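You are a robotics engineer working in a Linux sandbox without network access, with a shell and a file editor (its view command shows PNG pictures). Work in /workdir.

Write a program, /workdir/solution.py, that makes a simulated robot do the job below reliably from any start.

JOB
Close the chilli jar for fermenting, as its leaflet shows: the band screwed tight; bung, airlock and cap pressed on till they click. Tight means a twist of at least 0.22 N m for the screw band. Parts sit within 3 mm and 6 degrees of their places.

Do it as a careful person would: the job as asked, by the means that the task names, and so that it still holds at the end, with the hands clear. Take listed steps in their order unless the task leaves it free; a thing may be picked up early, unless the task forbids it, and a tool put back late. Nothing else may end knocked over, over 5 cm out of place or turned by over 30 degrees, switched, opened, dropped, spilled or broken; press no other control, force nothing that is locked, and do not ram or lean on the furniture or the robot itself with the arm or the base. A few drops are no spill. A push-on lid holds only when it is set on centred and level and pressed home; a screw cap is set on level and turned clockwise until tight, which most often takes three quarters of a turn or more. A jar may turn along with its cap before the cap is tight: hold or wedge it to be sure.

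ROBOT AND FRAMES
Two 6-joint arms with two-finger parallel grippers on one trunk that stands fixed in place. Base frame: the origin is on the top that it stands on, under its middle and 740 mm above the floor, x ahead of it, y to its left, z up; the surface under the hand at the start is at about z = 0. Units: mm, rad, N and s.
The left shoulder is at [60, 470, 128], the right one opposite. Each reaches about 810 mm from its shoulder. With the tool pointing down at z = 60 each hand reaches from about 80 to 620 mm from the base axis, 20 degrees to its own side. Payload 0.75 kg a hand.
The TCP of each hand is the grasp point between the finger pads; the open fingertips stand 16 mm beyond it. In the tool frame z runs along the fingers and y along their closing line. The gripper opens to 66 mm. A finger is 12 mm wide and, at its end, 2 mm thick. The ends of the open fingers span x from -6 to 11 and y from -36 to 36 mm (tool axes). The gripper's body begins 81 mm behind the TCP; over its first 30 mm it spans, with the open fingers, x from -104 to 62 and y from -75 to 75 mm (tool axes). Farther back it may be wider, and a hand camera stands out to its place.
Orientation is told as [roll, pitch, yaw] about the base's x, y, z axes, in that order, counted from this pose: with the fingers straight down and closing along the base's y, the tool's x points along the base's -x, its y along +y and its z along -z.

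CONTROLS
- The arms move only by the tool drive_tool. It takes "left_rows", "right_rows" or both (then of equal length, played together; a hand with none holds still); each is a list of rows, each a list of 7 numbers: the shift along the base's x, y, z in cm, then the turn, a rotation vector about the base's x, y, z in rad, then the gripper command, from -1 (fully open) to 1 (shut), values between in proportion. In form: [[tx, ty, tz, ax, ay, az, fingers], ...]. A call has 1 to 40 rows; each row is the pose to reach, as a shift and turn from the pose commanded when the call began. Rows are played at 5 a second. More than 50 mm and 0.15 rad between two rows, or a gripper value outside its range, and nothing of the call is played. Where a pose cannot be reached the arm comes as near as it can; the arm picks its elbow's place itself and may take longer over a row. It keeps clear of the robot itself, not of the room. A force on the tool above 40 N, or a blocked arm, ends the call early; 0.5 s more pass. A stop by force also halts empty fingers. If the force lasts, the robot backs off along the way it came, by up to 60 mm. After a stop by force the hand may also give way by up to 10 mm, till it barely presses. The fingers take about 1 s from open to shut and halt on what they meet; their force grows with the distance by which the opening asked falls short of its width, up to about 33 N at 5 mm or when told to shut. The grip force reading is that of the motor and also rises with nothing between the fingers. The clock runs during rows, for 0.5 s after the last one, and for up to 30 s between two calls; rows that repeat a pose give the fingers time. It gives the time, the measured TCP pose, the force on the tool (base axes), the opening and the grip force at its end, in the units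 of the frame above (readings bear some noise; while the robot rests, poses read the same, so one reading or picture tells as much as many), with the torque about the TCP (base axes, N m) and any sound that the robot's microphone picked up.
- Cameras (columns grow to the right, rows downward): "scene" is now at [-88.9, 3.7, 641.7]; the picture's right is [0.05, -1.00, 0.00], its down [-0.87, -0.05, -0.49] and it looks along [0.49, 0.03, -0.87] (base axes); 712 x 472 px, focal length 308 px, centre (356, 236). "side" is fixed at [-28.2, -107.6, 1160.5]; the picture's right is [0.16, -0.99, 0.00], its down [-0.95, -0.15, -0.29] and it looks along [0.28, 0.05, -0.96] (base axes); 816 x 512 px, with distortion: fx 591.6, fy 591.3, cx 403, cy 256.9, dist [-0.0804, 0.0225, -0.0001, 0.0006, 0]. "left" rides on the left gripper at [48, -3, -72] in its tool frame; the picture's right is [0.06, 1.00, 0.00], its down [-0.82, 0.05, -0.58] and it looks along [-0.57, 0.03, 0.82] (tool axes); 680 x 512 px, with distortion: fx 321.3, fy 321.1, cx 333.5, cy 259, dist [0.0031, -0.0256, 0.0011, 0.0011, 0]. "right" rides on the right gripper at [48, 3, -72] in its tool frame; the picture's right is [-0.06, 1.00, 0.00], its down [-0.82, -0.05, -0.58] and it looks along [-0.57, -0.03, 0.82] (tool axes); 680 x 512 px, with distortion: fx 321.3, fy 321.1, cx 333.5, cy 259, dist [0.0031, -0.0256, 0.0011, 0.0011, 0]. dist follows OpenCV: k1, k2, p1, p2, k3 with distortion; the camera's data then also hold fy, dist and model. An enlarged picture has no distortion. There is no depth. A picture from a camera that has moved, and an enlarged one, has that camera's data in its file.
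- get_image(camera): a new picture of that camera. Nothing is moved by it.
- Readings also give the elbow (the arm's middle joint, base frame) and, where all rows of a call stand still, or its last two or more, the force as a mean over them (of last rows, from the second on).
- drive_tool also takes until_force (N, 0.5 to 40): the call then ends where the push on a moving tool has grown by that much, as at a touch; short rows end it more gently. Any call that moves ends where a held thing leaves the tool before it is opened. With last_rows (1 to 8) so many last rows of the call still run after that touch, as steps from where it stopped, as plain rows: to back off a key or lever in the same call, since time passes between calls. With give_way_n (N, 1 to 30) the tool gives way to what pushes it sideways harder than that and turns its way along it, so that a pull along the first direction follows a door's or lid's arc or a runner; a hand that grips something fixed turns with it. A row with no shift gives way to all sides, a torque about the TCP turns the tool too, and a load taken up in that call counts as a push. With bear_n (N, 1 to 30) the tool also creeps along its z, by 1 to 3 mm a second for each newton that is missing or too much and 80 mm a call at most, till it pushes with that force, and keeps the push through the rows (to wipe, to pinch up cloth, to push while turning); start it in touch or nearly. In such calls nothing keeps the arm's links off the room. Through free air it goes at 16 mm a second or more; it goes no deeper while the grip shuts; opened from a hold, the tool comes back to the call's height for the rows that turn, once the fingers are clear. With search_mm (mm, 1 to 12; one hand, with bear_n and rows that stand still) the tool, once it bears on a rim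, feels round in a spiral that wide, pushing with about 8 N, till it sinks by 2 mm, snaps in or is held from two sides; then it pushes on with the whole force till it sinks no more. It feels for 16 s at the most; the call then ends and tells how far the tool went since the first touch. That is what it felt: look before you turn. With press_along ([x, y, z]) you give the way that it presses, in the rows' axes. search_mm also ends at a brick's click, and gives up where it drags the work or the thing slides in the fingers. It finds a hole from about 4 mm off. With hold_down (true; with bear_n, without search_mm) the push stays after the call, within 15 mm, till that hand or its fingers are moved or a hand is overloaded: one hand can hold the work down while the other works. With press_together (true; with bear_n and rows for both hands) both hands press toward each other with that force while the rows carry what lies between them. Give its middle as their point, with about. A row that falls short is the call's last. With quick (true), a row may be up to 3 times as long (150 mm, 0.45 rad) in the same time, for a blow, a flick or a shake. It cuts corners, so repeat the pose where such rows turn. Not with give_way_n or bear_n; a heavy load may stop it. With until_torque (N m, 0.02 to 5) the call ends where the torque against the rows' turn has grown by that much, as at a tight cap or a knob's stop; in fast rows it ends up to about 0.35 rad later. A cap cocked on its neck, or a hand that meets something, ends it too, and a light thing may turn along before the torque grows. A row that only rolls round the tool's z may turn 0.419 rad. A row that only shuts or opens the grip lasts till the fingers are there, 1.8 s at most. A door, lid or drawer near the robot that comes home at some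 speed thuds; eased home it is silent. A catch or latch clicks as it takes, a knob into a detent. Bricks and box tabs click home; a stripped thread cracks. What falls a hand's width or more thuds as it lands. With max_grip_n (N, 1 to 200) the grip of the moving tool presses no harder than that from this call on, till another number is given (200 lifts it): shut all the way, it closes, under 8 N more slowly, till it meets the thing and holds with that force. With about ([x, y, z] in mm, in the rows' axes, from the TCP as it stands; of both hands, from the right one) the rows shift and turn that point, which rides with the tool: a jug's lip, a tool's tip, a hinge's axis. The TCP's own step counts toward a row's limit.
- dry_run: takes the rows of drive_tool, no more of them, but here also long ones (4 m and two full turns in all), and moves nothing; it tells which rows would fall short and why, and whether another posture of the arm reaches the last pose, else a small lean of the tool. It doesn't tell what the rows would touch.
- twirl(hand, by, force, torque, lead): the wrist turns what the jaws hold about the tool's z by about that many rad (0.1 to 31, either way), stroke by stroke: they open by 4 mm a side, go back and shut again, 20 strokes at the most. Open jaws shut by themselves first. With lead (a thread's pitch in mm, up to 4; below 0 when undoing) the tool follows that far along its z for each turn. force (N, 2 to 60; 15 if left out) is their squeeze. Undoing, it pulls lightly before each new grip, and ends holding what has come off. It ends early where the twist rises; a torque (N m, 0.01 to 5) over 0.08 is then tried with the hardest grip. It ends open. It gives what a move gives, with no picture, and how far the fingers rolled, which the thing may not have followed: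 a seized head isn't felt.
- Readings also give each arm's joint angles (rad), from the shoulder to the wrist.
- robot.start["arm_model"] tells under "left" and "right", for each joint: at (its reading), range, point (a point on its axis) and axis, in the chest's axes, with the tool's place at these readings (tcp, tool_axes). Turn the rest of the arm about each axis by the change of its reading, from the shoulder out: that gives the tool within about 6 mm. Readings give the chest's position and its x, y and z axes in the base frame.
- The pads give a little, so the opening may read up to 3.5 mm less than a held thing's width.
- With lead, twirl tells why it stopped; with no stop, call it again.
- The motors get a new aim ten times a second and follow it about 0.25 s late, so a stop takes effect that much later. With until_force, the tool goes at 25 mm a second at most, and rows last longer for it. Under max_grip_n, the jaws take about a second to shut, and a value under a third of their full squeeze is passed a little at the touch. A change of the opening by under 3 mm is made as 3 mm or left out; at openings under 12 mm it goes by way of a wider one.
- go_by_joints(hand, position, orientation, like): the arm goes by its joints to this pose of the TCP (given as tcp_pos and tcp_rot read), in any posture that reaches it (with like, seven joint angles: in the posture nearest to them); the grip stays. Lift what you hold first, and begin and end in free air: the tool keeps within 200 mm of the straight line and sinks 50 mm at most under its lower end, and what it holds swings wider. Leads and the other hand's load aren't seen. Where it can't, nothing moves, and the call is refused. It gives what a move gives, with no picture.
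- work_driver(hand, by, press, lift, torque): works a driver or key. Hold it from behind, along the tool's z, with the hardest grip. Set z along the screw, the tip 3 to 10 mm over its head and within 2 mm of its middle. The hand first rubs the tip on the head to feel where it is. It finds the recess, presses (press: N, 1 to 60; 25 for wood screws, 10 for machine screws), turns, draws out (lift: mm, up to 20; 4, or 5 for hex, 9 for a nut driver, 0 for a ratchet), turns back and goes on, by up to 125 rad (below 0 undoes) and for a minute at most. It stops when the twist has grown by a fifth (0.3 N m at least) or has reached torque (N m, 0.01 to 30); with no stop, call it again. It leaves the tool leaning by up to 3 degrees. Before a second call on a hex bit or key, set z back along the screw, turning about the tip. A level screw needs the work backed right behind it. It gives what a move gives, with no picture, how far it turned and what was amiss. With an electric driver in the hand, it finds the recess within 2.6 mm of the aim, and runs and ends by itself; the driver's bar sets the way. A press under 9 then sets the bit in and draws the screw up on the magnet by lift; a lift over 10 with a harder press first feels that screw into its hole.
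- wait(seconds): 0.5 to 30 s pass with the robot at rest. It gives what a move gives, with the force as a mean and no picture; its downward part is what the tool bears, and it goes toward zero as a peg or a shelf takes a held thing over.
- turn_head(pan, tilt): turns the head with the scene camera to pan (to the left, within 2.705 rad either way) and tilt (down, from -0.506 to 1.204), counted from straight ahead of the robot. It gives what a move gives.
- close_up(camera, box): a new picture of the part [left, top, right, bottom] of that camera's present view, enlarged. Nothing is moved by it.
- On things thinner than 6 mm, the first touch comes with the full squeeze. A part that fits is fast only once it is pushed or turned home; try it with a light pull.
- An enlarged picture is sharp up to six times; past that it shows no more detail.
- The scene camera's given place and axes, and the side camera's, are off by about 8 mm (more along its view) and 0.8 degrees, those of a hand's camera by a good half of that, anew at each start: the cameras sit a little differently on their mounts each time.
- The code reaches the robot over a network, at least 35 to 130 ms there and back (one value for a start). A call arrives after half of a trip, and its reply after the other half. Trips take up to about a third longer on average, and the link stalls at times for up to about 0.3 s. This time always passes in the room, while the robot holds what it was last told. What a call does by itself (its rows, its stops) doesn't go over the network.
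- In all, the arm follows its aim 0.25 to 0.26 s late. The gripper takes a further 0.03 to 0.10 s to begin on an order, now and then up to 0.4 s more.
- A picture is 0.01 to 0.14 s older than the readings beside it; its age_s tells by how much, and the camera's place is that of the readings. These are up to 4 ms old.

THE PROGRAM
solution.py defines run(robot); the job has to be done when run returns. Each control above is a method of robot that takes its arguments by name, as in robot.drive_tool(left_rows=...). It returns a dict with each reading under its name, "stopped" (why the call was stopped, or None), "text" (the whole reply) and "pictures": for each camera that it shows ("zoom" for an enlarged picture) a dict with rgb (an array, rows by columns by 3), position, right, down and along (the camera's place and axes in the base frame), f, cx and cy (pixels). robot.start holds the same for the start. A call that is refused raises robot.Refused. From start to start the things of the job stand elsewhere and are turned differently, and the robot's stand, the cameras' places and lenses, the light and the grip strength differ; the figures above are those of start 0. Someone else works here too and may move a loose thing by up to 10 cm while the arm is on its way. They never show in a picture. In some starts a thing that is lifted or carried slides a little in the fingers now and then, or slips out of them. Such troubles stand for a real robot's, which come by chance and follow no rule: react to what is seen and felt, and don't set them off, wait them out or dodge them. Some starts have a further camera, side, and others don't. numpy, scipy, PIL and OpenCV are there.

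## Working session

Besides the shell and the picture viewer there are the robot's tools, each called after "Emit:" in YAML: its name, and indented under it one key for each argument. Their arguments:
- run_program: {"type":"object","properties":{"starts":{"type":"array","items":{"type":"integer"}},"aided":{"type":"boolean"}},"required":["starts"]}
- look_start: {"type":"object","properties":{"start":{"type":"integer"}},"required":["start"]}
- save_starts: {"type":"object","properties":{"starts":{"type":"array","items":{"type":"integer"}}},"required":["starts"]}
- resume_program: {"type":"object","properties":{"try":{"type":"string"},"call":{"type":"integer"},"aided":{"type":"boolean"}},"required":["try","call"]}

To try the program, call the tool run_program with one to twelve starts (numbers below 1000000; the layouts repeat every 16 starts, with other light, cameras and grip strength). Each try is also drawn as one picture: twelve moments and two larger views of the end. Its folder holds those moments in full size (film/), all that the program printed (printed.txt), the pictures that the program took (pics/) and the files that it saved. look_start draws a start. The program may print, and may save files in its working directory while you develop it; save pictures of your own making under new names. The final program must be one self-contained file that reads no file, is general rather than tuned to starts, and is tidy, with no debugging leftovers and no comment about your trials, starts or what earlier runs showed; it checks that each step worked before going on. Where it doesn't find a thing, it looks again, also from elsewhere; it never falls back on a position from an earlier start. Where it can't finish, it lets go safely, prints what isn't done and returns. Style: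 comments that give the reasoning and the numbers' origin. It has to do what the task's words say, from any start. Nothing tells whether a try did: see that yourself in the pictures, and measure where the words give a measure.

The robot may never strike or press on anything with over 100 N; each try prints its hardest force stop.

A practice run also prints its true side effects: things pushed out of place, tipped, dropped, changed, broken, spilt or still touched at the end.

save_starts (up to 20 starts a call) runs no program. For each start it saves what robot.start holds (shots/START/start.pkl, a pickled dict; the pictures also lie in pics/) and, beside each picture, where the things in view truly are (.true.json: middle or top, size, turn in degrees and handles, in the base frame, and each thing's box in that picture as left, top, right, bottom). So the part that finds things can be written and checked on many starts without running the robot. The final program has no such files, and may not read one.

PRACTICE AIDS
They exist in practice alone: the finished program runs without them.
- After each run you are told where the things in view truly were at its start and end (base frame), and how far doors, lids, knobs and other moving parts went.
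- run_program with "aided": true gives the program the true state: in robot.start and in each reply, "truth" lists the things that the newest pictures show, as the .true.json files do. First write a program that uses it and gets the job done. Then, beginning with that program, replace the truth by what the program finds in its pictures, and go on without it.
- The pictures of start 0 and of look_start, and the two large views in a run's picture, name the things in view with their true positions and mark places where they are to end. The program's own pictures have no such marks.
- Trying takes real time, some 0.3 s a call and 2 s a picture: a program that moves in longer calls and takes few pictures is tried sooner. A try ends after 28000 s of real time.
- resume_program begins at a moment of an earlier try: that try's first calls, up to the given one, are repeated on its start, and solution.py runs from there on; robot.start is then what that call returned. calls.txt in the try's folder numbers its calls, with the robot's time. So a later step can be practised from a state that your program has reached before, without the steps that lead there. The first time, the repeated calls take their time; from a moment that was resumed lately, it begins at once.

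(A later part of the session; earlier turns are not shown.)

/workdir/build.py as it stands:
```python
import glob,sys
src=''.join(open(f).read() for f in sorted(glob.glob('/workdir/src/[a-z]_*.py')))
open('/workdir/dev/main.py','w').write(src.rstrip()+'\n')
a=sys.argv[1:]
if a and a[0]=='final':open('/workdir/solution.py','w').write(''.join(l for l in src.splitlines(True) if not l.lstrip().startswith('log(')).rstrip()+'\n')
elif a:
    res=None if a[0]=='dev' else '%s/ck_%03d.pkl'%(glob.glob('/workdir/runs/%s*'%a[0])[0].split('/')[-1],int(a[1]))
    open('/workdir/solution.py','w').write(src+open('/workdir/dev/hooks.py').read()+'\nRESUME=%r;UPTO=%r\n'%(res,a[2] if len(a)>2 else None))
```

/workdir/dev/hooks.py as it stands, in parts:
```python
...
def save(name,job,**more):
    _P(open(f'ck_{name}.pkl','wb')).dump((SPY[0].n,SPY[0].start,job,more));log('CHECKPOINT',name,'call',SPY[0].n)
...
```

```bash
cd /workdir; for r in 058_start156 059_start153; do echo == $r; grep -a "^STEP\|TROUBLE\|^PICK\|^PUTDOWN\|^SETON\|^HOLD\|^LOWER\|^FOUND\|^TESTDROP\|^CHECK \|^NESTLE" runs/$r/log.txt | cut -c1-170; done
```

```text
== 058_start156
PICK seal left cost 6.1 lean 0 at [201. 385.  16.] [0. 0. 1.] q [ 0.37 -0.43  2.7   0.08  0.86  0.08]
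LOWER [-0.2  0.1 -0.7]
TESTDROP [266.98 216.91  41.98] 1.624437727212821
STEP seal t 198.7 cpu 2
FOUND seal [271. 218.   0.] [0. 0. 1.] 0.0
PICK seal left cost 4.7 lean 20 at [271. 218.   0.] [0. 0. 1.] q [0.73 0.34 1.9  0.16 1.23 0.14]
LOWER [-0.1 -0.5  0.1]
STEP seal t 231.4 cpu 7
PUTDOWN seal [ 84. 100.   0.] [0. 0. 1.]
HOLD seal True d [-1.6  0.4 -2.1] tilt 1.8 w 3.0
LOWER [-0.1  0.5  0.4]
STEP seal t 249.6 cpu 10
PICK seal left cost 3.0 lean 0 at [ 84. 100.   0.] [0. 0. 1.] q [1.42 0.24 2.   0.08 0.88 0.08]
LOWER [ 0.2 -0.7  0.4]
STEP seal t 271.8 cpu 10
SETON seal q [ 0.96 -0.18  2.14  0.08  1.17  0.15]
HOLD seal True d [0.4 0.6 0.4] tilt 0.3 w 3.0
HOLD seal True d [ 0.   0.1 -0.3] tilt 0.1 w 3.0
LOWER [ 0.6 -0.3  1. ]
NESTLE 1.5 [ 0.5 -0.1  1.1]
LOWER [ 0.7 -0.4  1.1]
STEP seal t 302.1 cpu 12
CHECK seal [0.01 0.01 0.06] 0.9320369805853966 0 0.48544834348702964
== 059_start153
PICK seal left cost 6.0 lean 0 at [330. 377.  16.] [0. 0. 1.] q [0.25 0.01 2.27 0.   0.84 0.03]
LOWER [-0.6  0.4  0.3]
TESTDROP [329.59 213.84  42.  ] 1.444586026888542
STEP seal t 220.6 cpu 2
FOUND seal [329. 213.  -0.] [0. 0. 1.] 0.0
PICK seal left cost 6.1 lean 20 at [329. 213.  -0.] [0. 0. 1.] q [ 0.57  0.33  1.91  0.44  0.9  -1.75]
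LOWER [0.4 0.4 0.2]
STEP seal t 258.9 cpu 6
PUTDOWN seal [150.  28.   0.] [0. 0. 1.]
HOLD seal True d [ 2.4 -0.3 -2.1] tilt 3.0 w 2.8
LOWER [ 0.9  0.7 -0.9]
STEP seal t 278.0 cpu 8
PICK seal left cost 2.9 lean 0 at [150.  28.   0.] [0. 0. 1.] q [1.32 0.49 1.6  0.   1.02 0.05]
LOWER [-0.   0.8 -1.4]
STEP seal t 300.5 cpu 9
SETON seal q [ 0.9   0.23  1.63  0.    1.25 -0.63]
TROUBLE the seal has left the fingers
STEP seal t 305.6 cpu 9
FOUND seal [237.  60.  -0.] [0. 0. 1.] 0.0
PICK seal left cost 3.2 lean 0 at [237.  60.  -0.] [0. 0. 1.] q [ 1.16  0.54  1.51  0.    1.06 -1.16]
LOWER [-0.2  0.  -0.4]
STEP seal t 340.8 cpu 11
SETON seal q [ 0.91  0.24  1.62  0.    1.26 -0.88]
HOLD seal True d [ 0.6 -0.1 -1.8] tilt 0.7 w 3.2
HOLD seal True d [ 0.  -0.   0.1] tilt 0.2 w 3.2
LOWER [ 0.5 -0.7  2.2]
NESTLE 1.5 [ 0.4 -0.7  2.3]
LOWER [ 1.5 -0.7  2.3]
NESTLE 2.5 [ 1.1  1.  -0.2]
LOWER [ 1.1  1.  -0.2]
STEP seal t 371.3 cpu 12
CHECK seal [ 2.73 -1.15  1.68] 3.5462480423025045 0 0.5662364032723842
TROUBLE the seal is not in its seat
STEP seal t 379.6 cpu 13
PICK seal left cost 1.5 lean 0 at [292. 152. 105.] [ 0.06 -0.03  1.  ] q [ 0.99  0.24  1.61  0.03  1.31 -2.39]
LOWER [-0.1  0.7 -1.2]
STEP seal t 411.1 cpu 14
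SETON seal q [ 0.91  0.21  1.66  0.    1.24 -0.62]
HOLD seal True d [ 0.7 -0.1 -1.6] tilt 1.1 w 3.5
HOLD seal True d [ 0. -0. -0.] tilt 0.1 w 3.5
LOWER [ 0.4 -0.2  3.2]
NESTLE 1.5 [ 0.2 -0.   3.3]
LOWER [ 0.5 -0.1  3.3]
NESTLE 2.5 [ 0.7 -0.1  3.2]
LOWER [ 0.7 -0.1  3.3]
STEP seal t 447.1 cpu 15
CHECK seal [0.04 0.01 0.12] 2.063597279677679 0 0.6643912186307273
```

```bash
cd /workdir && python3 build.py final && grep -n "log(\|open(\|import " solution.py; python3 -m py_compile solution.py && diff tmp/final_057.py solution.py; cp solution.py tmp/final_060.py; awk 'length>132' solution.py | wc -l
```

```text
5:import itertools
6:from collections import namedtuple
8:import cv2
9:import numpy as np
10:from numpy.linalg import inv, norm
11:from scipy.spatial.transform import Rotation
410:            self.tints['mat'] = ramp(np.abs(np.log(light)), 0.5, 0.3) * ramp(saturation, 0.35, 0.25)
1034c1034
< #   waist:         height and diameter at which it is taken when it lies on its side or upside down
---
> #   waist:         height and width at which it is taken on its side, upside down, or by a tool that leans more
1041c1041
<     'seal': Part(104, 106.5, 0, 2.5, 3.4, 1.5, 10, 0, None, None),
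---
>     'seal': Part(104, 106.5, 0, 2.5, 3.4, 1.5, 10, 0, (1.5, 3.4), None),
1556c1556
<         starts, handicap = (T @ SPINS)[slant < 0.3], 15 * slant[slant < 0.3]
---
>         starts, handicap, ways = (T @ SPINS)[slant < 0.3], 15 * slant[slant < 0.3], []
1561,1562c1561
<                 tip = tip + Y * (thing.shape.radius - width / 2) * (thing.name == 'seal')
<             elif part.waist and abs(abs(lean) - slope) < 55:
---
>             elif abs(abs(lean) - slope) < 55:
1568a1568
>             tip = tip + Y * (thing.shape.radius - width / 2) * (thing.name == 'seal')
1575c1575,1577
<                 yield Grasp(cost + 0.06 * min(abs(lean), 45) + 0.01 * abs(lean), arm, hold, width, tool)
---
>                 ways.append(Grasp(cost + 0.06 * min(abs(lean), 45) + 0.01 * abs(lean), arm, hold, width, tool))
>         # Leaning fingers get only a corner on the seal's low wall, so that is for where an upright hand has no room.
>         return [way for way in ways if thing.name == 'seal' and way.hold[2, 2] < -0.99] or ways
1960c1962
<             grasps = list(self.grasps(thing, thing.pose))
---
>             grasps = self.grasps(thing, thing.pose)
1
```

Emit:
run_program:
  starts: [176,177,178,179,180,181,182,183,184,185,186,187]

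```text
start 176: the program ran to its end; ended at 760 s after 479 calls; force stops 0; side effects: none; picture: runs/060_start176/film.png
truly, at the start (base frame, mm): chilli jar middle [244.0, 145.0, 53.0], turned 110.0 degrees; stoneware weight middle [338.0, 231.0, 11.0], turned -140.0 degrees; rubber seal middle [140.0, 297.0, 18.0], turned 55.0 degrees; lid insert middle [382.0, 151.0, 9.0], turned -54.0 degrees; airlock float middle [292.0, -2.0, 18.0], turned -159.0 degrees; screw band middle [383.0, 362.0, 10.0], turned -52.0 degrees; rubber bung middle [447.0, -39.0, 9.0], turned 165.0 degrees; airlock middle [201.0, -90.0, 16.0], turned -40.0 degrees; airlock cap middle [203.0, 41.0, 7.0], turned -119.0 degrees; airlock holder middle [370.0, -15.0, 13.0], turned -90.0 degrees; fermenting jar leaflet middle [614.0, 255.0, 133.0], turned -89.0 degrees; coffee tower leaflet middle [586.0, -200.0, 133.0], turned 90.0 degrees; oak stave middle [377.0, -349.0, 49.0], turned 180.0 degrees; seal rest middle [140.0, 297.0, 8.0], turned 55.0 degrees; oak stave middle [423.0, -349.0, 49.0], turned 180.0 degrees; wing nut middle [260.0, -355.0, 11.0], turned -180.0 degrees
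truly, at the end (base frame, mm): chilli jar middle [247.0, 210.0, 53.0], turned 101.0 degrees; stoneware weight middle [247.0, 211.0, 91.0], turned 123.0 degrees; rubber seal middle [247.0, 210.0, 106.0], turned 35.0 degrees; lid insert middle [247.0, 210.0, 112.0], turned -59.0 degrees; airlock float middle [249.0, 210.0, 156.0], turned 137.0 degrees; screw band middle [247.0, 210.0, 105.0], turned -121.0 degrees; rubber bung middle [247.0, 210.0, 122.0], turned -30.0 degrees; airlock middle [247.0, 210.0, 148.0], turned 59.0 degrees; airlock cap middle [247.0, 210.0, 180.0], turned -104.0 degrees; oak stave middle [377.0, -425.0, 49.0], turned 180.0 degrees; oak stave middle [377.0, -387.0, 49.0], turned 180.0 degrees; oak stave middle [423.0, -425.0, 49.0], turned 180.0 degrees; oak stave middle [377.0, -349.0, 49.0], turned 180.0 degrees; oak stave middle [423.0, -387.0, 49.0], turned 180.0 degrees; top hoop middle [255.0, -470.0, 7.0], turned 90.0 degrees; oak stave middle [423.0, -349.0, 49.0], turned 180.0 degrees
Done: the band is tight at 0.27 N m; bung, airlock and cap have clicked.

start 177: the program ran to its end; ended at 822 s after 534 calls; force stops 0; side effects: none; picture: runs/060_start177/film.png
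truly, at the start (base frame, mm): chilli jar middle [191.0, 40.0, 53.0], turned 118.0 degrees; stoneware weight middle [412.0, 370.0, 11.0], turned -41.0 degrees; rubber seal middle [282.0, 394.0, 18.0], turned 78.0 degrees; lid insert middle [314.0, 305.0, 9.0], turned -84.0 degrees; airlock float middle [217.0, 194.0, 18.0], turned -146.0 degrees; screw band middle [302.0, 211.0, 10.0], turned -152.0 degrees; rubber bung middle [261.0, 273.0, 9.0], turned -40.0 degrees; airlock middle [450.0, -103.0, 16.0], turned -16.0 degrees; airlock cap middle [104.0, -121.0, 7.0], turned 39.0 degrees; oak stave middle [377.0, -425.0, 49.0], turned 180.0 degrees; oak stave middle [377.0, -387.0, 49.0], turned 180.0 degrees; oak stave middle [423.0, -425.0, 49.0], turned 180.0 degrees; oak stave middle [377.0, -349.0, 49.0], turned 180.0 degrees; oak stave middle [423.0, -387.0, 49.0], turned 180.0 degrees; top hoop middle [255.0, -470.0, 7.0], turned 90.0 degrees; oak stave middle [423.0, -349.0, 49.0], turned 180.0 degrees
truly, at the end (base frame, mm): chilli jar middle [196.0, 42.0, 53.0], turned 99.0 degrees; stoneware weight middle [195.0, 43.0, 91.0], turned -44.0 degrees; rubber seal middle [196.0, 42.0, 106.0], turned 0.0 degrees; lid insert middle [196.0, 42.0, 112.0], turned -162.0 degrees; airlock float middle [196.0, 44.0, 156.0], turned 151.0 degrees; screw band middle [196.0, 42.0, 105.0], turned 124.0 degrees; rubber bung middle [196.0, 42.0, 122.0], turned 105.0 degrees; airlock middle [196.0, 42.0, 148.0], turned -45.0 degrees; airlock cap middle [197.0, 42.0, 180.0], turned 84.0 degrees; oak stave middle [377.0, -425.0, 49.0], turned 180.0 degrees; oak stave middle [377.0, -387.0, 49.0], turned 180.0 degrees; oak stave middle [423.0, -425.0, 49.0], turned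 180.0 degrees; oak stave middle [377.0, -349.0, 49.0], turned 180.0 degrees; oak stave middle [423.0, -387.0, 49.0], turned 180.0 degrees; top hoop middle [255.0, -470.0, 7.0], turned 90.0 degrees; oak stave middle [423.0, -349.0, 49.0], turned 180.0 degrees
Done: the band is tight at 0.28 N m; bung, airlock and cap have clicked.

start 178: the program ran to its end; ended at 805 s after 500 calls; force stops 0; side effects: none; picture: runs/060_start178/film.png
truly, at the start (base frame, mm): chilli jar middle [246.0, 176.0, 53.0], turned -141.0 degrees; stoneware weight middle [362.0, 274.0, 11.0], turned 36.0 degrees; rubber seal middle [210.0, 343.0, 18.0], turned 98.0 degrees; lid insert middle [455.0, 103.0, 9.0], turned 126.0 degrees; airlock float middle [269.0, 91.0, 18.0], turned 94.0 degrees; screw band middle [339.0, 375.0, 10.0], turned -92.0 degrees; rubber bung middle [219.0, -53.0, 9.0], turned -27.0 degrees; airlock middle [201.0, 244.0, 16.0], turned 12.0 degrees; airlock cap middle [283.0, -137.0, 7.0], turned -107.0 degrees; airlock holder middle [370.0, -15.0, 13.0], turned -90.0 degrees; seal rest middle [210.0, 343.0, 8.0], turned 98.0 degrees; fermenting jar leaflet middle [609.0, 279.0, 133.0], turned -88.0 degrees; coffee tower leaflet middle [586.0, -200.0, 133.0], turned 90.0 degrees; oak stave middle [377.0, -349.0, 49.0], turned -180.0 degrees; oak stave middle [423.0, -349.0, 49.0], turned -180.0 degrees; wing nut middle [260.0, -355.0, 11.0], turned -180.0 degrees
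truly, at the end (base frame, mm): chilli jar middle [249.0, 178.0, 53.0], turned -161.0 degrees; stoneware weight middle [250.0, 179.0, 91.0], turned 0.0 degrees; rubber seal middle [250.0, 178.0, 106.0], turned 49.0 degrees; lid insert middle [250.0, 178.0, 112.0], turned -135.0 degrees; airlock float middle [249.0, 179.0, 156.0], turned 96.0 degrees; screw band middle [249.0, 178.0, 105.0], turned -175.0 degrees; rubber bung middle [250.0, 178.0, 122.0], turned -14.0 degrees; airlock middle [250.0, 178.0, 148.0], turned 61.0 degrees; airlock cap middle [250.0, 178.0, 179.0], turned -179.0 degrees; oak stave middle [377.0, -425.0, 49.0], turned -180.0 degrees; oak stave middle [377.0, -387.0, 49.0], turned -180.0 degrees; oak stave middle [423.0, -425.0, 49.0], turned -180.0 degrees; oak stave middle [377.0, -349.0, 49.0], turned -180.0 degrees; oak stave middle [423.0, -387.0, 49.0], turned -180.0 degrees; top hoop middle [255.0, -470.0, 7.0], turned 90.0 degrees; oak stave middle [423.0, -349.0, 49.0], turned -180.0 degrees
Done: the band is tight at 0.33 N m; bung, airlock and cap have clicked.

start 179: the program ran to its end; ended at 814 s after 507 calls; force stops 0; side effects: none; picture: runs/060_start179/film.png
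truly, at the start (base frame, mm): chilli jar middle [139.0, 13.0, 53.0], turned -37.0 degrees; stoneware weight middle [346.0, 130.0, 11.0], turned 85.0 degrees; rubber seal middle [263.0, 368.0, 18.0], turned 75.0 degrees; lid insert middle [80.0, 149.0, 9.0], turned 92.0 degrees; airlock float middle [215.0, 270.0, 18.0], turned -121.0 degrees; screw band middle [327.0, 228.0, 10.0], turned -92.0 degrees; rubber bung middle [284.0, 205.0, 9.0], turned 38.0 degrees; airlock middle [203.0, -61.0, 16.0], turned 124.0 degrees; airlock cap middle [461.0, 216.0, 7.0], turned -3.0 degrees; oak stave middle [377.0, -425.0, 49.0], turned 180.0 degrees; oak stave middle [377.0, -387.0, 49.0], turned 180.0 degrees; oak stave middle [423.0, -425.0, 49.0], turned 180.0 degrees; oak stave middle [377.0, -349.0, 49.0], turned 180.0 degrees; oak stave middle [423.0, -387.0, 49.0], turned 180.0 degrees; top hoop middle [255.0, -470.0, 7.0], turned 90.0 degrees; oak stave middle [423.0, -349.0, 49.0], turned 180.0 degrees
truly, at the end (base frame, mm): chilli jar middle [137.0, 13.0, 53.0], turned -56.0 degrees; stoneware weight middle [137.0, 14.0, 91.0], turned 35.0 degrees; rubber seal middle [137.0, 13.0, 106.0], turned -5.0 degrees; lid insert middle [137.0, 13.0, 112.0], turned -16.0 degrees; airlock float middle [138.0, 15.0, 156.0], turned -136.0 degrees; screw band middle [137.0, 13.0, 105.0], turned 120.0 degrees; rubber bung middle [137.0, 13.0, 122.0], turned 7.0 degrees; airlock middle [137.0, 13.0, 148.0], turned -27.0 degrees; airlock cap middle [137.0, 13.0, 179.0], turned -167.0 degrees; oak stave middle [377.0, -425.0, 49.0], turned 180.0 degrees; oak stave middle [377.0, -387.0, 49.0], turned 180.0 degrees; oak stave middle [423.0, -425.0, 49.0], turned 180.0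 degrees; oak stave middle [377.0, -349.0, 49.0], turned 180.0 degrees; oak stave middle [423.0, -387.0, 49.0], turned 180.0 degrees; top hoop middle [255.0, -470.0, 7.0], turned 90.0 degrees; oak stave middle [423.0, -349.0, 49.0], turned 180.0 degrees
Done: the band is tight at 0.32 N m; bung, airlock and cap have clicked.

start 180: the program ran to its end; ended at 926 s after 585 calls; force stops 0; side effects: none; picture: runs/060_start180/film.png
truly, at the start (base frame, mm): chilli jar middle [148.0, 17.0, 53.0], turned -108.0 degrees; stoneware weight middle [295.0, 137.0, 11.0], turned 50.0 degrees; rubber seal middle [176.0, 263.0, 18.0], turned 58.0 degrees; lid insert middle [405.0, 222.0, 9.0], turned 106.0 degrees; airlock float middle [278.0, 201.0, 18.0], turned -147.0 degrees; screw band middle [330.0, 337.0, 10.0], turned -142.0 degrees; rubber bung middle [176.0, 95.0, 9.0], turned -81.0 degrees; airlock middle [275.0, -110.0, 16.0], turned 75.0 degrees; airlock cap middle [242.0, 30.0, 7.0], turned -127.0 degrees; oak stave middle [377.0, -425.0, 49.0], turned 180.0 degrees; oak stave middle [377.0, -387.0, 49.0], turned 180.0 degrees; oak stave middle [423.0, -425.0, 49.0], turned 180.0 degrees; oak stave middle [377.0, -349.0, 49.0], turned 180.0 degrees; oak stave middle [423.0, -387.0, 49.0], turned 180.0 degrees; top hoop middle [255.0, -470.0, 7.0], turned 90.0 degrees; oak stave middle [423.0, -349.0, 49.0], turned 180.0 degrees
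truly, at the end (base frame, mm): chilli jar middle [171.0, -33.0, 53.0], turned -138.0 degrees; stoneware weight middle [170.0, -35.0, 91.0], turned 5.0 degrees; rubber seal middle [171.0, -33.0, 106.0], turned 57.0 degrees; lid insert middle [171.0, -33.0, 112.0], turned 89.0 degrees; airlock float middle [170.0, -33.0, 156.0], turned 179.0 degrees; screw band middle [171.0, -33.0, 105.0], turned 122.0 degrees; rubber bung middle [171.0, -33.0, 122.0], turned -84.0 degrees; airlock middle [171.0, -33.0, 148.0], turned -28.0 degrees; airlock cap middle [171.0, -33.0, 179.0], turned -68.0 degrees; oak stave middle [377.0, -425.0, 49.0], turned 180.0 degrees; oak stave middle [377.0, -387.0, 49.0], turned 180.0 degrees; oak stave middle [423.0, -425.0, 49.0], turned 180.0 degrees; oak stave middle [377.0, -349.0, 49.0], turned 180.0 degrees; oak stave middle [423.0, -387.0, 49.0], turned 180.0 degrees; top hoop middle [255.0, -470.0, 7.0], turned 90.0 degrees; oak stave middle [423.0, -349.0, 49.0], turned 180.0 degrees
Done: the band is tight at 0.22 N m; bung, airlock and cap have clicked.

start 181: the program ran to its end; ended at 1283 s after 806 calls; force stops 0; side effects: none; picture: runs/060_start181/film.png
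truly, at the start (base frame, mm): chilli jar middle [35.0, 105.0, 53.0], turned -85.0 degrees; stoneware weight middle [353.0, 254.0, 11.0], turned -81.0 degrees; rubber seal middle [122.0, 291.0, 18.0], turned 92.0 degrees; lid insert middle [293.0, 39.0, 9.0], turned -108.0 degrees; airlock float middle [205.0, 23.0, 18.0], turned -81.0 degrees; screw band middle [427.0, 379.0, 10.0], turned 59.0 degrees; rubber bung middle [196.0, -124.0, 9.0], turned -57.0 degrees; airlock middle [433.0, 212.0, 16.0], turned -173.0 degrees; airlock cap middle [217.0, 88.0, 7.0], turned 91.0 degrees; oak stave middle [377.0, -425.0, 49.0], turned 180.0 degrees; oak stave middle [377.0, -387.0, 49.0], turned 180.0 degrees; oak stave middle [423.0, -425.0, 49.0], turned 180.0 degrees; oak stave middle [377.0, -349.0, 49.0], turned 180.0 degrees; oak stave middle [423.0, -387.0, 49.0], turned 180.0 degrees; top hoop middle [255.0, -470.0, 7.0], turned 90.0 degrees; oak stave middle [423.0, -349.0, 49.0], turned 180.0 degrees
truly, at the end (base frame, mm): chilli jar middle [33.0, 101.0, 53.0], turned -96.0 degrees; stoneware weight middle [32.0, 100.0, 91.0], turned -2.0 degrees; rubber seal middle [33.0, 100.0, 106.0], turned -69.0 degrees; lid insert middle [32.0, 100.0, 112.0], turned -59.0 degrees; airlock float middle [32.0, 98.0, 156.0], turned 60.0 degrees; screw band middle [33.0, 101.0, 105.0], turned 23.0 degrees; rubber bung middle [32.0, 100.0, 122.0], turned -100.0 degrees; airlock middle [32.0, 100.0, 148.0], turned 17.0 degrees; airlock cap middle [32.0, 100.0, 179.0], turned -164.0 degrees; oak stave middle [377.0, -425.0, 49.0], turned 180.0 degrees; oak stave middle [377.0, -387.0, 49.0], turned 180.0 degrees; oak stave middle [423.0, -425.0, 49.0], turned 180.0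 degrees; oak stave middle [377.0, -349.0, 49.0], turned 180.0 degrees; oak stave middle [423.0, -387.0, 49.0], turned 180.0 degrees; top hoop middle [255.0, -470.0, 7.0], turned 90.0 degrees; oak stave middle [423.0, -349.0, 49.0], turned 180.0 degrees
Done: the band is tight at 0.39 N m; bung, airlock and cap have clicked.

start 182: the program ran to its end; ended at 768 s after 470 calls; force stops 0; side effects: none; picture: runs/060_start182/film.png
truly, at the start (base frame, mm): chilli jar middle [230.0, 118.0, 53.0], turned -175.0 degrees; stoneware weight middle [139.0, 200.0, 11.0], turned -132.0 degrees; rubber seal middle [312.0, 313.0, 18.0], turned 126.0 degrees; lid insert middle [269.0, 421.0, 9.0], turned -154.0 degrees; airlock float middle [360.0, 144.0, 18.0], turned -84.0 degrees; screw band middle [127.0, 309.0, 10.0], turned -40.0 degrees; rubber bung middle [232.0, -9.0, 9.0], turned 37.0 degrees; airlock middle [235.0, -63.0, 16.0], turned 51.0 degrees; airlock cap middle [101.0, 74.0, 7.0], turned -65.0 degrees; seal rest middle [312.0, 313.0, 8.0], turned 126.0 degrees; oak stave middle [377.0, -375.0, 49.0], turned 180.0 degrees; fermenting jar leaflet middle [559.0, 313.0, 133.0], turned -98.0 degrees; oak stave middle [377.0, -337.0, 49.0], turned 180.0 degrees; oak stave middle [423.0, -375.0, 49.0], turned 180.0 degrees; top hoop middle [255.0, -420.0, 7.0], turned 90.0 degrees; oak stave middle [423.0, -337.0, 49.0], turned 180.0 degrees
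truly, at the end (base frame, mm): chilli jar middle [236.0, 122.0, 53.0], turned 165.0 degrees; stoneware weight middle [237.0, 124.0, 91.0], turned -1.0 degrees; rubber seal middle [236.0, 122.0, 106.0], turned 77.0 degrees; lid insert middle [237.0, 122.0, 112.0], turned 142.0 degrees; airlock float middle [238.0, 121.0, 156.0], turned -71.0 degrees; screw band middle [236.0, 122.0, 105.0], turned -72.0 degrees; rubber bung middle [237.0, 122.0, 122.0], turned 38.0 degrees; airlock middle [237.0, 122.0, 148.0], turned 164.0 degrees; airlock cap middle [237.0, 122.0, 180.0], turned -79.0 degrees; oak stave middle [377.0, -375.0, 49.0], turned 180.0 degrees; oak stave middle [377.0, -337.0, 49.0], turned 180.0 degrees; oak stave middle [423.0, -375.0, 49.0], turned 180.0 degrees; top hoop middle [255.0, -420.0, 7.0], turned 90.0 degrees; oak stave middle [423.0, -337.0, 49.0], turned 180.0 degrees; oak stave middle [377.0, -299.0, 49.0], turned 180.0 degrees; stave holder middle [400.0, -375.0, 10.0], turned -90.0 degrees
Done: the band is tight at 0.35 N m; bung, airlock and cap have clicked.

start 183: the program ran to its end; ended at 1426 s after 804 calls; force stops 0; side effects: none; picture: runs/060_start183/film.png
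truly, at the start (base frame, mm): chilli jar middle [239.0, -95.0, 53.0], turned -125.0 degrees; stoneware weight middle [393.0, 186.0, 11.0], turned -52.0 degrees; rubber seal middle [271.0, 403.0, 18.0], turned 99.0 degrees; lid insert middle [392.0, 363.0, 9.0], turned -146.0 degrees; airlock float middle [335.0, 154.0, 18.0], turned -134.0 degrees; screw band middle [258.0, 71.0, 10.0], turned -124.0 degrees; rubber bung middle [263.0, 155.0, 9.0], turned -128.0 degrees; airlock middle [166.0, 107.0, 16.0], turned 173.0 degrees; airlock cap middle [138.0, -10.0, 7.0], turned 57.0 degrees; airlock holder middle [370.0, -15.0, 13.0], turned -90.0 degrees; seal rest middle [271.0, 403.0, 8.0], turned 99.0 degrees; fermenting jar leaflet middle [645.0, 286.0, 133.0], turned -85.0 degrees; oak stave middle [377.0, -349.0, 49.0], turned 180.0 degrees; coffee tower leaflet middle [586.0, -200.0, 133.0], turned 90.0 degrees; oak stave middle [423.0, -349.0, 49.0], turned 180.0 degrees; wing nut middle [260.0, -355.0, 11.0], turned -180.0 degrees
truly, at the end (base frame, mm): chilli jar middle [237.0, -91.0, 53.0], turned -139.0 degrees; stoneware weight middle [238.0, -90.0, 91.0], turned -5.0 degrees; rubber seal middle [237.0, -91.0, 106.0], turned -4.0 degrees; lid insert middle [238.0, -91.0, 112.0], turned 135.0 degrees; airlock float middle [335.0, 154.0, 18.0], turned -134.0 degrees; screw band middle [237.0, -91.0, 105.0], turned -167.0 degrees; rubber bung middle [238.0, -91.0, 122.0], turned -147.0 degrees; airlock middle [166.0, 107.0, 16.0], turned 173.0 degrees; airlock cap middle [138.0, -10.0, 7.0], turned 57.0 degrees; oak stave middle [377.0, -425.0, 49.0], turned 180.0 degrees; oak stave middle [377.0, -387.0, 49.0], turned 180.0 degrees; oak stave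 middle [423.0, -425.0, 49.0], turned 180.0 degrees; oak stave middle [377.0, -349.0, 49.0], turned 180.0 degrees; oak stave middle [423.0, -387.0, 49.0], turned 180.0 degrees; top hoop middle [255.0, -470.0, 7.0], turned 90.0 degrees; oak stave middle [423.0, -349.0, 49.0], turned 180.0 degrees
Not done: airlock, float, cap (the airlock is not where it was).

start 184: the program ran to its end; ended at 1105 s after 699 calls; force stops 1, the hardest at 40 N; side effects: none; picture: runs/060_start184/film.png
truly, at the start (base frame, mm): chilli jar middle [121.0, -122.0, 53.0], turned 23.0 degrees; stoneware weight middle [175.0, 152.0, 11.0], turned 164.0 degrees; rubber seal middle [178.0, 231.0, 18.0], turned 89.0 degrees; lid insert middle [93.0, 104.0, 9.0], turned -159.0 degrees; airlock float middle [289.0, -26.0, 18.0], turned 122.0 degrees; screw band middle [341.0, 257.0, 10.0], turned 54.0 degrees; rubber bung middle [285.0, 24.0, 9.0], turned -23.0 degrees; airlock middle [336.0, 142.0, 16.0], turned -113.0 degrees; airlock cap middle [246.0, 114.0, 7.0], turned 151.0 degrees; airlock holder middle [370.0, -15.0, 13.0], turned -90.0 degrees; seal rest middle [178.0, 231.0, 8.0], turned 89.0 degrees; coffee tower leaflet middle [586.0, -200.0, 133.0], turned 90.0 degrees; oak stave middle [377.0, -349.0, 49.0], turned 180.0 degrees; oak stave middle [423.0, -349.0, 49.0], turned 180.0 degrees; oak stave middle [377.0, -387.0, 49.0], turned 180.0 degrees; wing nut middle [260.0, -355.0, 11.0], turned -180.0 degrees
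truly, at the end (base frame, mm): chilli jar middle [102.0, -106.0, 53.0], turned 18.0 degrees; stoneware weight middle [100.0, -102.0, 91.0], turned -113.0 degrees; rubber seal middle [101.0, -106.0, 106.0], turned 34.0 degrees; lid insert middle [101.0, -106.0, 112.0], turned -159.0 degrees; airlock float middle [102.0, -107.0, 156.0], turned 119.0 degrees; screw band middle [102.0, -106.0, 105.0], turned -24.0 degrees; rubber bung middle [101.0, -106.0, 122.0], turned -95.0 degrees; airlock middle [101.0, -106.0, 148.0], turned 52.0 degrees; airlock cap middle [101.0, -106.0, 179.0], turned 156.0 degrees; oak stave middle [377.0, -425.0, 49.0], turned 180.0 degrees; oak stave middle [377.0, -387.0, 49.0], turned 180.0 degrees; oak stave middle [423.0, -425.0, 49.0], turned 180.0 degrees; oak stave middle [377.0, -349.0, 49.0], turned 180.0 degrees; oak stave middle [423.0, -387.0, 49.0], turned 180.0 degrees; top hoop middle [255.0, -470.0, 7.0], turned 90.0 degrees; oak stave middle [423.0, -349.0, 49.0], turned 180.0 degrees
Done: the band is tight at 0.26 N m; bung, airlock and cap have clicked.

start 185: the program ran to its end; ended at 1116 s after 668 calls; force stops 0; side effects: none; picture: runs/060_start185/film.png
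truly, at the start (base frame, mm): chilli jar middle [298.0, 150.0, 53.0], turned -77.0 degrees; stoneware weight middle [214.0, 81.0, 11.0], turned -171.0 degrees; rubber seal middle [336.0, 375.0, 18.0], turned 71.0 degrees; lid insert middle [181.0, 213.0, 9.0], turned 26.0 degrees; airlock float middle [218.0, -13.0, 18.0], turned 24.0 degrees; screw band middle [413.0, 235.0, 10.0], turned 99.0 degrees; rubber bung middle [407.0, -128.0, 9.0], turned -158.0 degrees; airlock middle [299.0, 262.0, 16.0], turned 55.0 degrees; airlock cap middle [176.0, -86.0, 7.0], turned 173.0 degrees; airlock holder middle [370.0, -15.0, 13.0], turned -90.0 degrees; seal rest middle [336.0, 375.0, 8.0], turned 71.0 degrees; coffee tower leaflet middle [586.0, -200.0, 133.0], turned 90.0 degrees; oak stave middle [377.0, -349.0, 49.0], turned -180.0 degrees; fermenting jar leaflet middle [636.0, 281.0, 133.0], turned -76.0 degrees; oak stave middle [423.0, -349.0, 49.0], turned -180.0 degrees; oak stave middle [377.0, -387.0, 49.0], turned -180.0 degrees
truly, at the end (base frame, mm): chilli jar middle [299.0, 159.0, 53.0], turned -109.0 degrees; stoneware weight middle [300.0, 160.0, 91.0], turned -143.0 degrees; rubber seal middle [299.0, 159.0, 106.0], turned -3.0 degrees; lid insert middle [300.0, 158.0, 112.0], turned 54.0 degrees; airlock float middle [298.0, 159.0, 156.0], turned 10.0 degrees; screw band middle [299.0, 159.0, 105.0], turned 64.0 degrees; rubber bung middle [300.0, 158.0, 122.0], turned -93.0 degrees; airlock middle [300.0, 158.0, 148.0], turned -153.0 degrees; airlock cap middle [300.0, 158.0, 179.0], turned 167.0 degrees; oak stave middle [377.0, -425.0, 49.0], turned -180.0 degrees; oak stave middle [377.0, -387.0, 49.0], turned -180.0 degrees; oak stave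 middle [423.0, -425.0, 49.0], turned -180.0 degrees; oak stave middle [377.0, -349.0, 49.0], turned -180.0 degrees; oak stave middle [423.0, -387.0, 49.0], turned -180.0 degrees; top hoop middle [255.0, -470.0, 7.0], turned 90.0 degrees; oak stave middle [423.0, -349.0, 49.0], turned -180.0 degrees
Done: the band is tight at 0.25 N m; bung, airlock and cap have clicked.

start 186: the program ran to its end; ended at 878 s after 569 calls; force stops 0; side effects: none; picture: runs/060_start186/film.png
truly, at the start (base frame, mm): chilli jar middle [350.0, 147.0, 53.0], turned 70.0 degrees; stoneware weight middle [265.0, 463.0, 11.0], turned 72.0 degrees; rubber seal middle [209.0, 383.0, 18.0], turned 87.0 degrees; lid insert middle [376.0, 298.0, 9.0], turned -54.0 degrees; airlock float middle [185.0, -26.0, 18.0], turned 42.0 degrees; screw band middle [468.0, 321.0, 10.0], turned -156.0 degrees; rubber bung middle [443.0, 58.0, 9.0], turned 140.0 degrees; airlock middle [267.0, 187.0, 16.0], turned -169.0 degrees; airlock cap middle [246.0, 26.0, 7.0], turned 0.0 degrees; oak stave middle [377.0, -425.0, 49.0], turned 180.0 degrees; oak stave middle [377.0, -387.0, 49.0], turned 180.0 degrees; oak stave middle [423.0, -425.0, 49.0], turned 180.0 degrees; oak stave middle [377.0, -349.0, 49.0], turned 180.0 degrees; seal rest middle [209.0, 383.0, 8.0], turned 87.0 degrees; oak stave middle [423.0, -387.0, 49.0], turned 180.0 degrees; top hoop middle [255.0, -470.0, 7.0], turned 90.0 degrees
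truly, at the end (base frame, mm): chilli jar middle [346.0, 149.0, 53.0], turned 55.0 degrees; stoneware weight middle [346.0, 148.0, 91.0], turned -22.0 degrees; rubber seal middle [346.0, 148.0, 106.0], turned 11.0 degrees; lid insert middle [346.0, 149.0, 112.0], turned -113.0 degrees; airlock float middle [344.0, 150.0, 156.0], turned 57.0 degrees; screw band middle [346.0, 149.0, 105.0], turned -63.0 degrees; rubber bung middle [346.0, 149.0, 122.0], turned -148.0 degrees; airlock middle [346.0, 149.0, 148.0], turned 71.0 degrees; airlock cap middle [346.0, 149.0, 179.0], turned 18.0 degrees; oak stave middle [377.0, -425.0, 49.0], turned 180.0 degrees; oak stave middle [377.0, -387.0, 49.0], turned 180.0 degrees; oak stave middle [423.0, -425.0, 49.0], turned 180.0 degrees; oak stave middle [377.0, -349.0, 49.0], turned 180.0 degrees; oak stave middle [423.0, -387.0, 49.0], turned 180.0 degrees; top hoop middle [255.0, -470.0, 7.0], turned 90.0 degrees; oak stave middle [423.0, -349.0, 49.0], turned 180.0 degrees
Done: the band is tight at 0.26 N m; bung, airlock and cap have clicked.

start 187: the program ran to its end; ended at 986 s after 594 calls; force stops 0; side effects: none; picture: runs/060_start187/film.png
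truly, at the start (base frame, mm): chilli jar middle [218.0, 196.0, 53.0], turned -33.0 degrees; stoneware weight middle [409.0, 369.0, 11.0], turned 179.0 degrees; rubber seal middle [240.0, 331.0, 18.0], turned 86.0 degrees; lid insert middle [269.0, -47.0, 9.0], turned -100.0 degrees; airlock float middle [326.0, 196.0, 18.0], turned 116.0 degrees; screw band middle [433.0, 104.0, 10.0], turned -169.0 degrees; rubber bung middle [458.0, 37.0, 9.0], turned -158.0 degrees; airlock middle [194.0, -101.0, 16.0], turned 117.0 degrees; airlock cap middle [331.0, -235.0, 7.0], turned -63.0 degrees; seal rest middle [240.0, 331.0, 8.0], turned 86.0 degrees; oak stave middle [377.0, -475.0, 49.0], turned 180.0 degrees; oak stave middle [377.0, -437.0, 49.0], turned 180.0 degrees; oak stave middle [377.0, -399.0, 49.0], turned 180.0 degrees; oak stave middle [423.0, -475.0, 49.0], turned 180.0 degrees; oak stave middle [423.0, -437.0, 49.0], turned 180.0 degrees; oak stave middle [423.0, -399.0, 49.0], turned 180.0 degrees
truly, at the end (base frame, mm): chilli jar middle [220.0, 199.0, 53.0], turned -68.0 degrees; stoneware weight middle [221.0, 201.0, 91.0], turned 174.0 degrees; rubber seal middle [220.0, 198.0, 106.0], turned 21.0 degrees; lid insert middle [221.0, 199.0, 112.0], turned -117.0 degrees; airlock float middle [220.0, 200.0, 156.0], turned 85.0 degrees; screw band middle [220.0, 199.0, 105.0], turned 163.0 degrees; rubber bung middle [221.0, 199.0, 122.0], turned -21.0 degrees; airlock middle [221.0, 199.0, 148.0], turned -77.0 degrees; airlock cap middle [221.0, 199.0, 179.0], turned -62.0 degrees; oak stave middle [377.0, -475.0, 49.0], turned 180.0 degrees; oak stave middle [377.0, -437.0, 49.0], turned 180.0 degrees; oak stave middle [377.0, -399.0,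 49.0], turned 180.0 degrees; oak stave middle [423.0, -475.0, 49.0], turned 180.0 degrees; oak stave middle [423.0, -437.0, 49.0], turned 180.0 degrees; oak stave middle [423.0, -399.0, 49.0], turned 180.0 degrees; wing nut middle [260.0, -405.0, 11.0], turned -180.0 degrees
Done: the band is tight at 0.37 N m; bung, airlock and cap have clicked.
```

```bash
cd /workdir && python3 - <<'EOF'
from PIL import Image,ImageDraw
import glob,os
fs=sorted(glob.glob('runs/060_start183/pics/*.png'))
print(' '.join(os.path.basename(f)[:-4] for f in fs[-110:]))
def sheet(fs,name,c=5,W=300,H=226):
    im=Image.new('RGB',(W*c,H*((len(fs)+c-1)//c)))
    for k,f in enumerate(fs):
        a=Image.open(f).convert('RGB').resize((W,H));ImageDraw.Draw(a).text((3,3),os.path.basename(f),fill='yellow');im.paste(a,(k%c*W,k//c*H))
    im.save(name)
sheet(fs[-25:],'tmp/a.png')
g=[f for f in sorted(glob.glob('runs/060_start184/pics/*.png')) if int(os.path.basename(f)[:3])>120]
sheet(g[:30],'tmp/b.png',6,250,188)
EOF
grep -a -i -n "stop\|force" runs/060_start184/calls.txt | head
```

```text
622_zoom 623_zoom 624_zoom 625_zoom 626_zoom 631_left 637_zoom 639_right 643_zoom 644_zoom 645_zoom 646_zoom 647_zoom 648_zoom 649_zoom 653_left 657_zoom 660_left 664_zoom 665_zoom 666_zoom 667_zoom 668_zoom 669_zoom 670_zoom 674_left 678_zoom 680_left 684_zoom 685_zoom 686_zoom 687_zoom 688_zoom 689_zoom 690_zoom 695_left 699_zoom 701_left 703_zoom 707_zoom 708_zoom 709_zoom 710_zoom 711_zoom 712_zoom 713_zoom 717_left 721_zoom 723_left 728_zoom 729_zoom 730_zoom 731_zoom 732_zoom 733_zoom 734_zoom 738_right 742_zoom 744_right 748_zoom 749_zoom 750_zoom 751_zoom 752_zoom 753_zoom 754_zoom 758_left 765_zoom 767_right 771_zoom 772_zoom 773_zoom 774_zoom 775_zoom 776_zoom 777_zoom 781_right 787_zoom 789_left 791_zoom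 795_zoom 796_zoom 798_zoom 799_zoom 800_zoom 801_zoom 802_zoom 806_left 810_zoom 812_left 816_zoom 817_zoom 818_zoom 819_zoom 820_zoom 821_zoom 822_zoom 826_right 830_zoom 832_right 837_zoom 838_zoom 839_zoom 840_zoom 841_zoom 842_zoom 843_zoom 847_left 853_zoom 855_right
```

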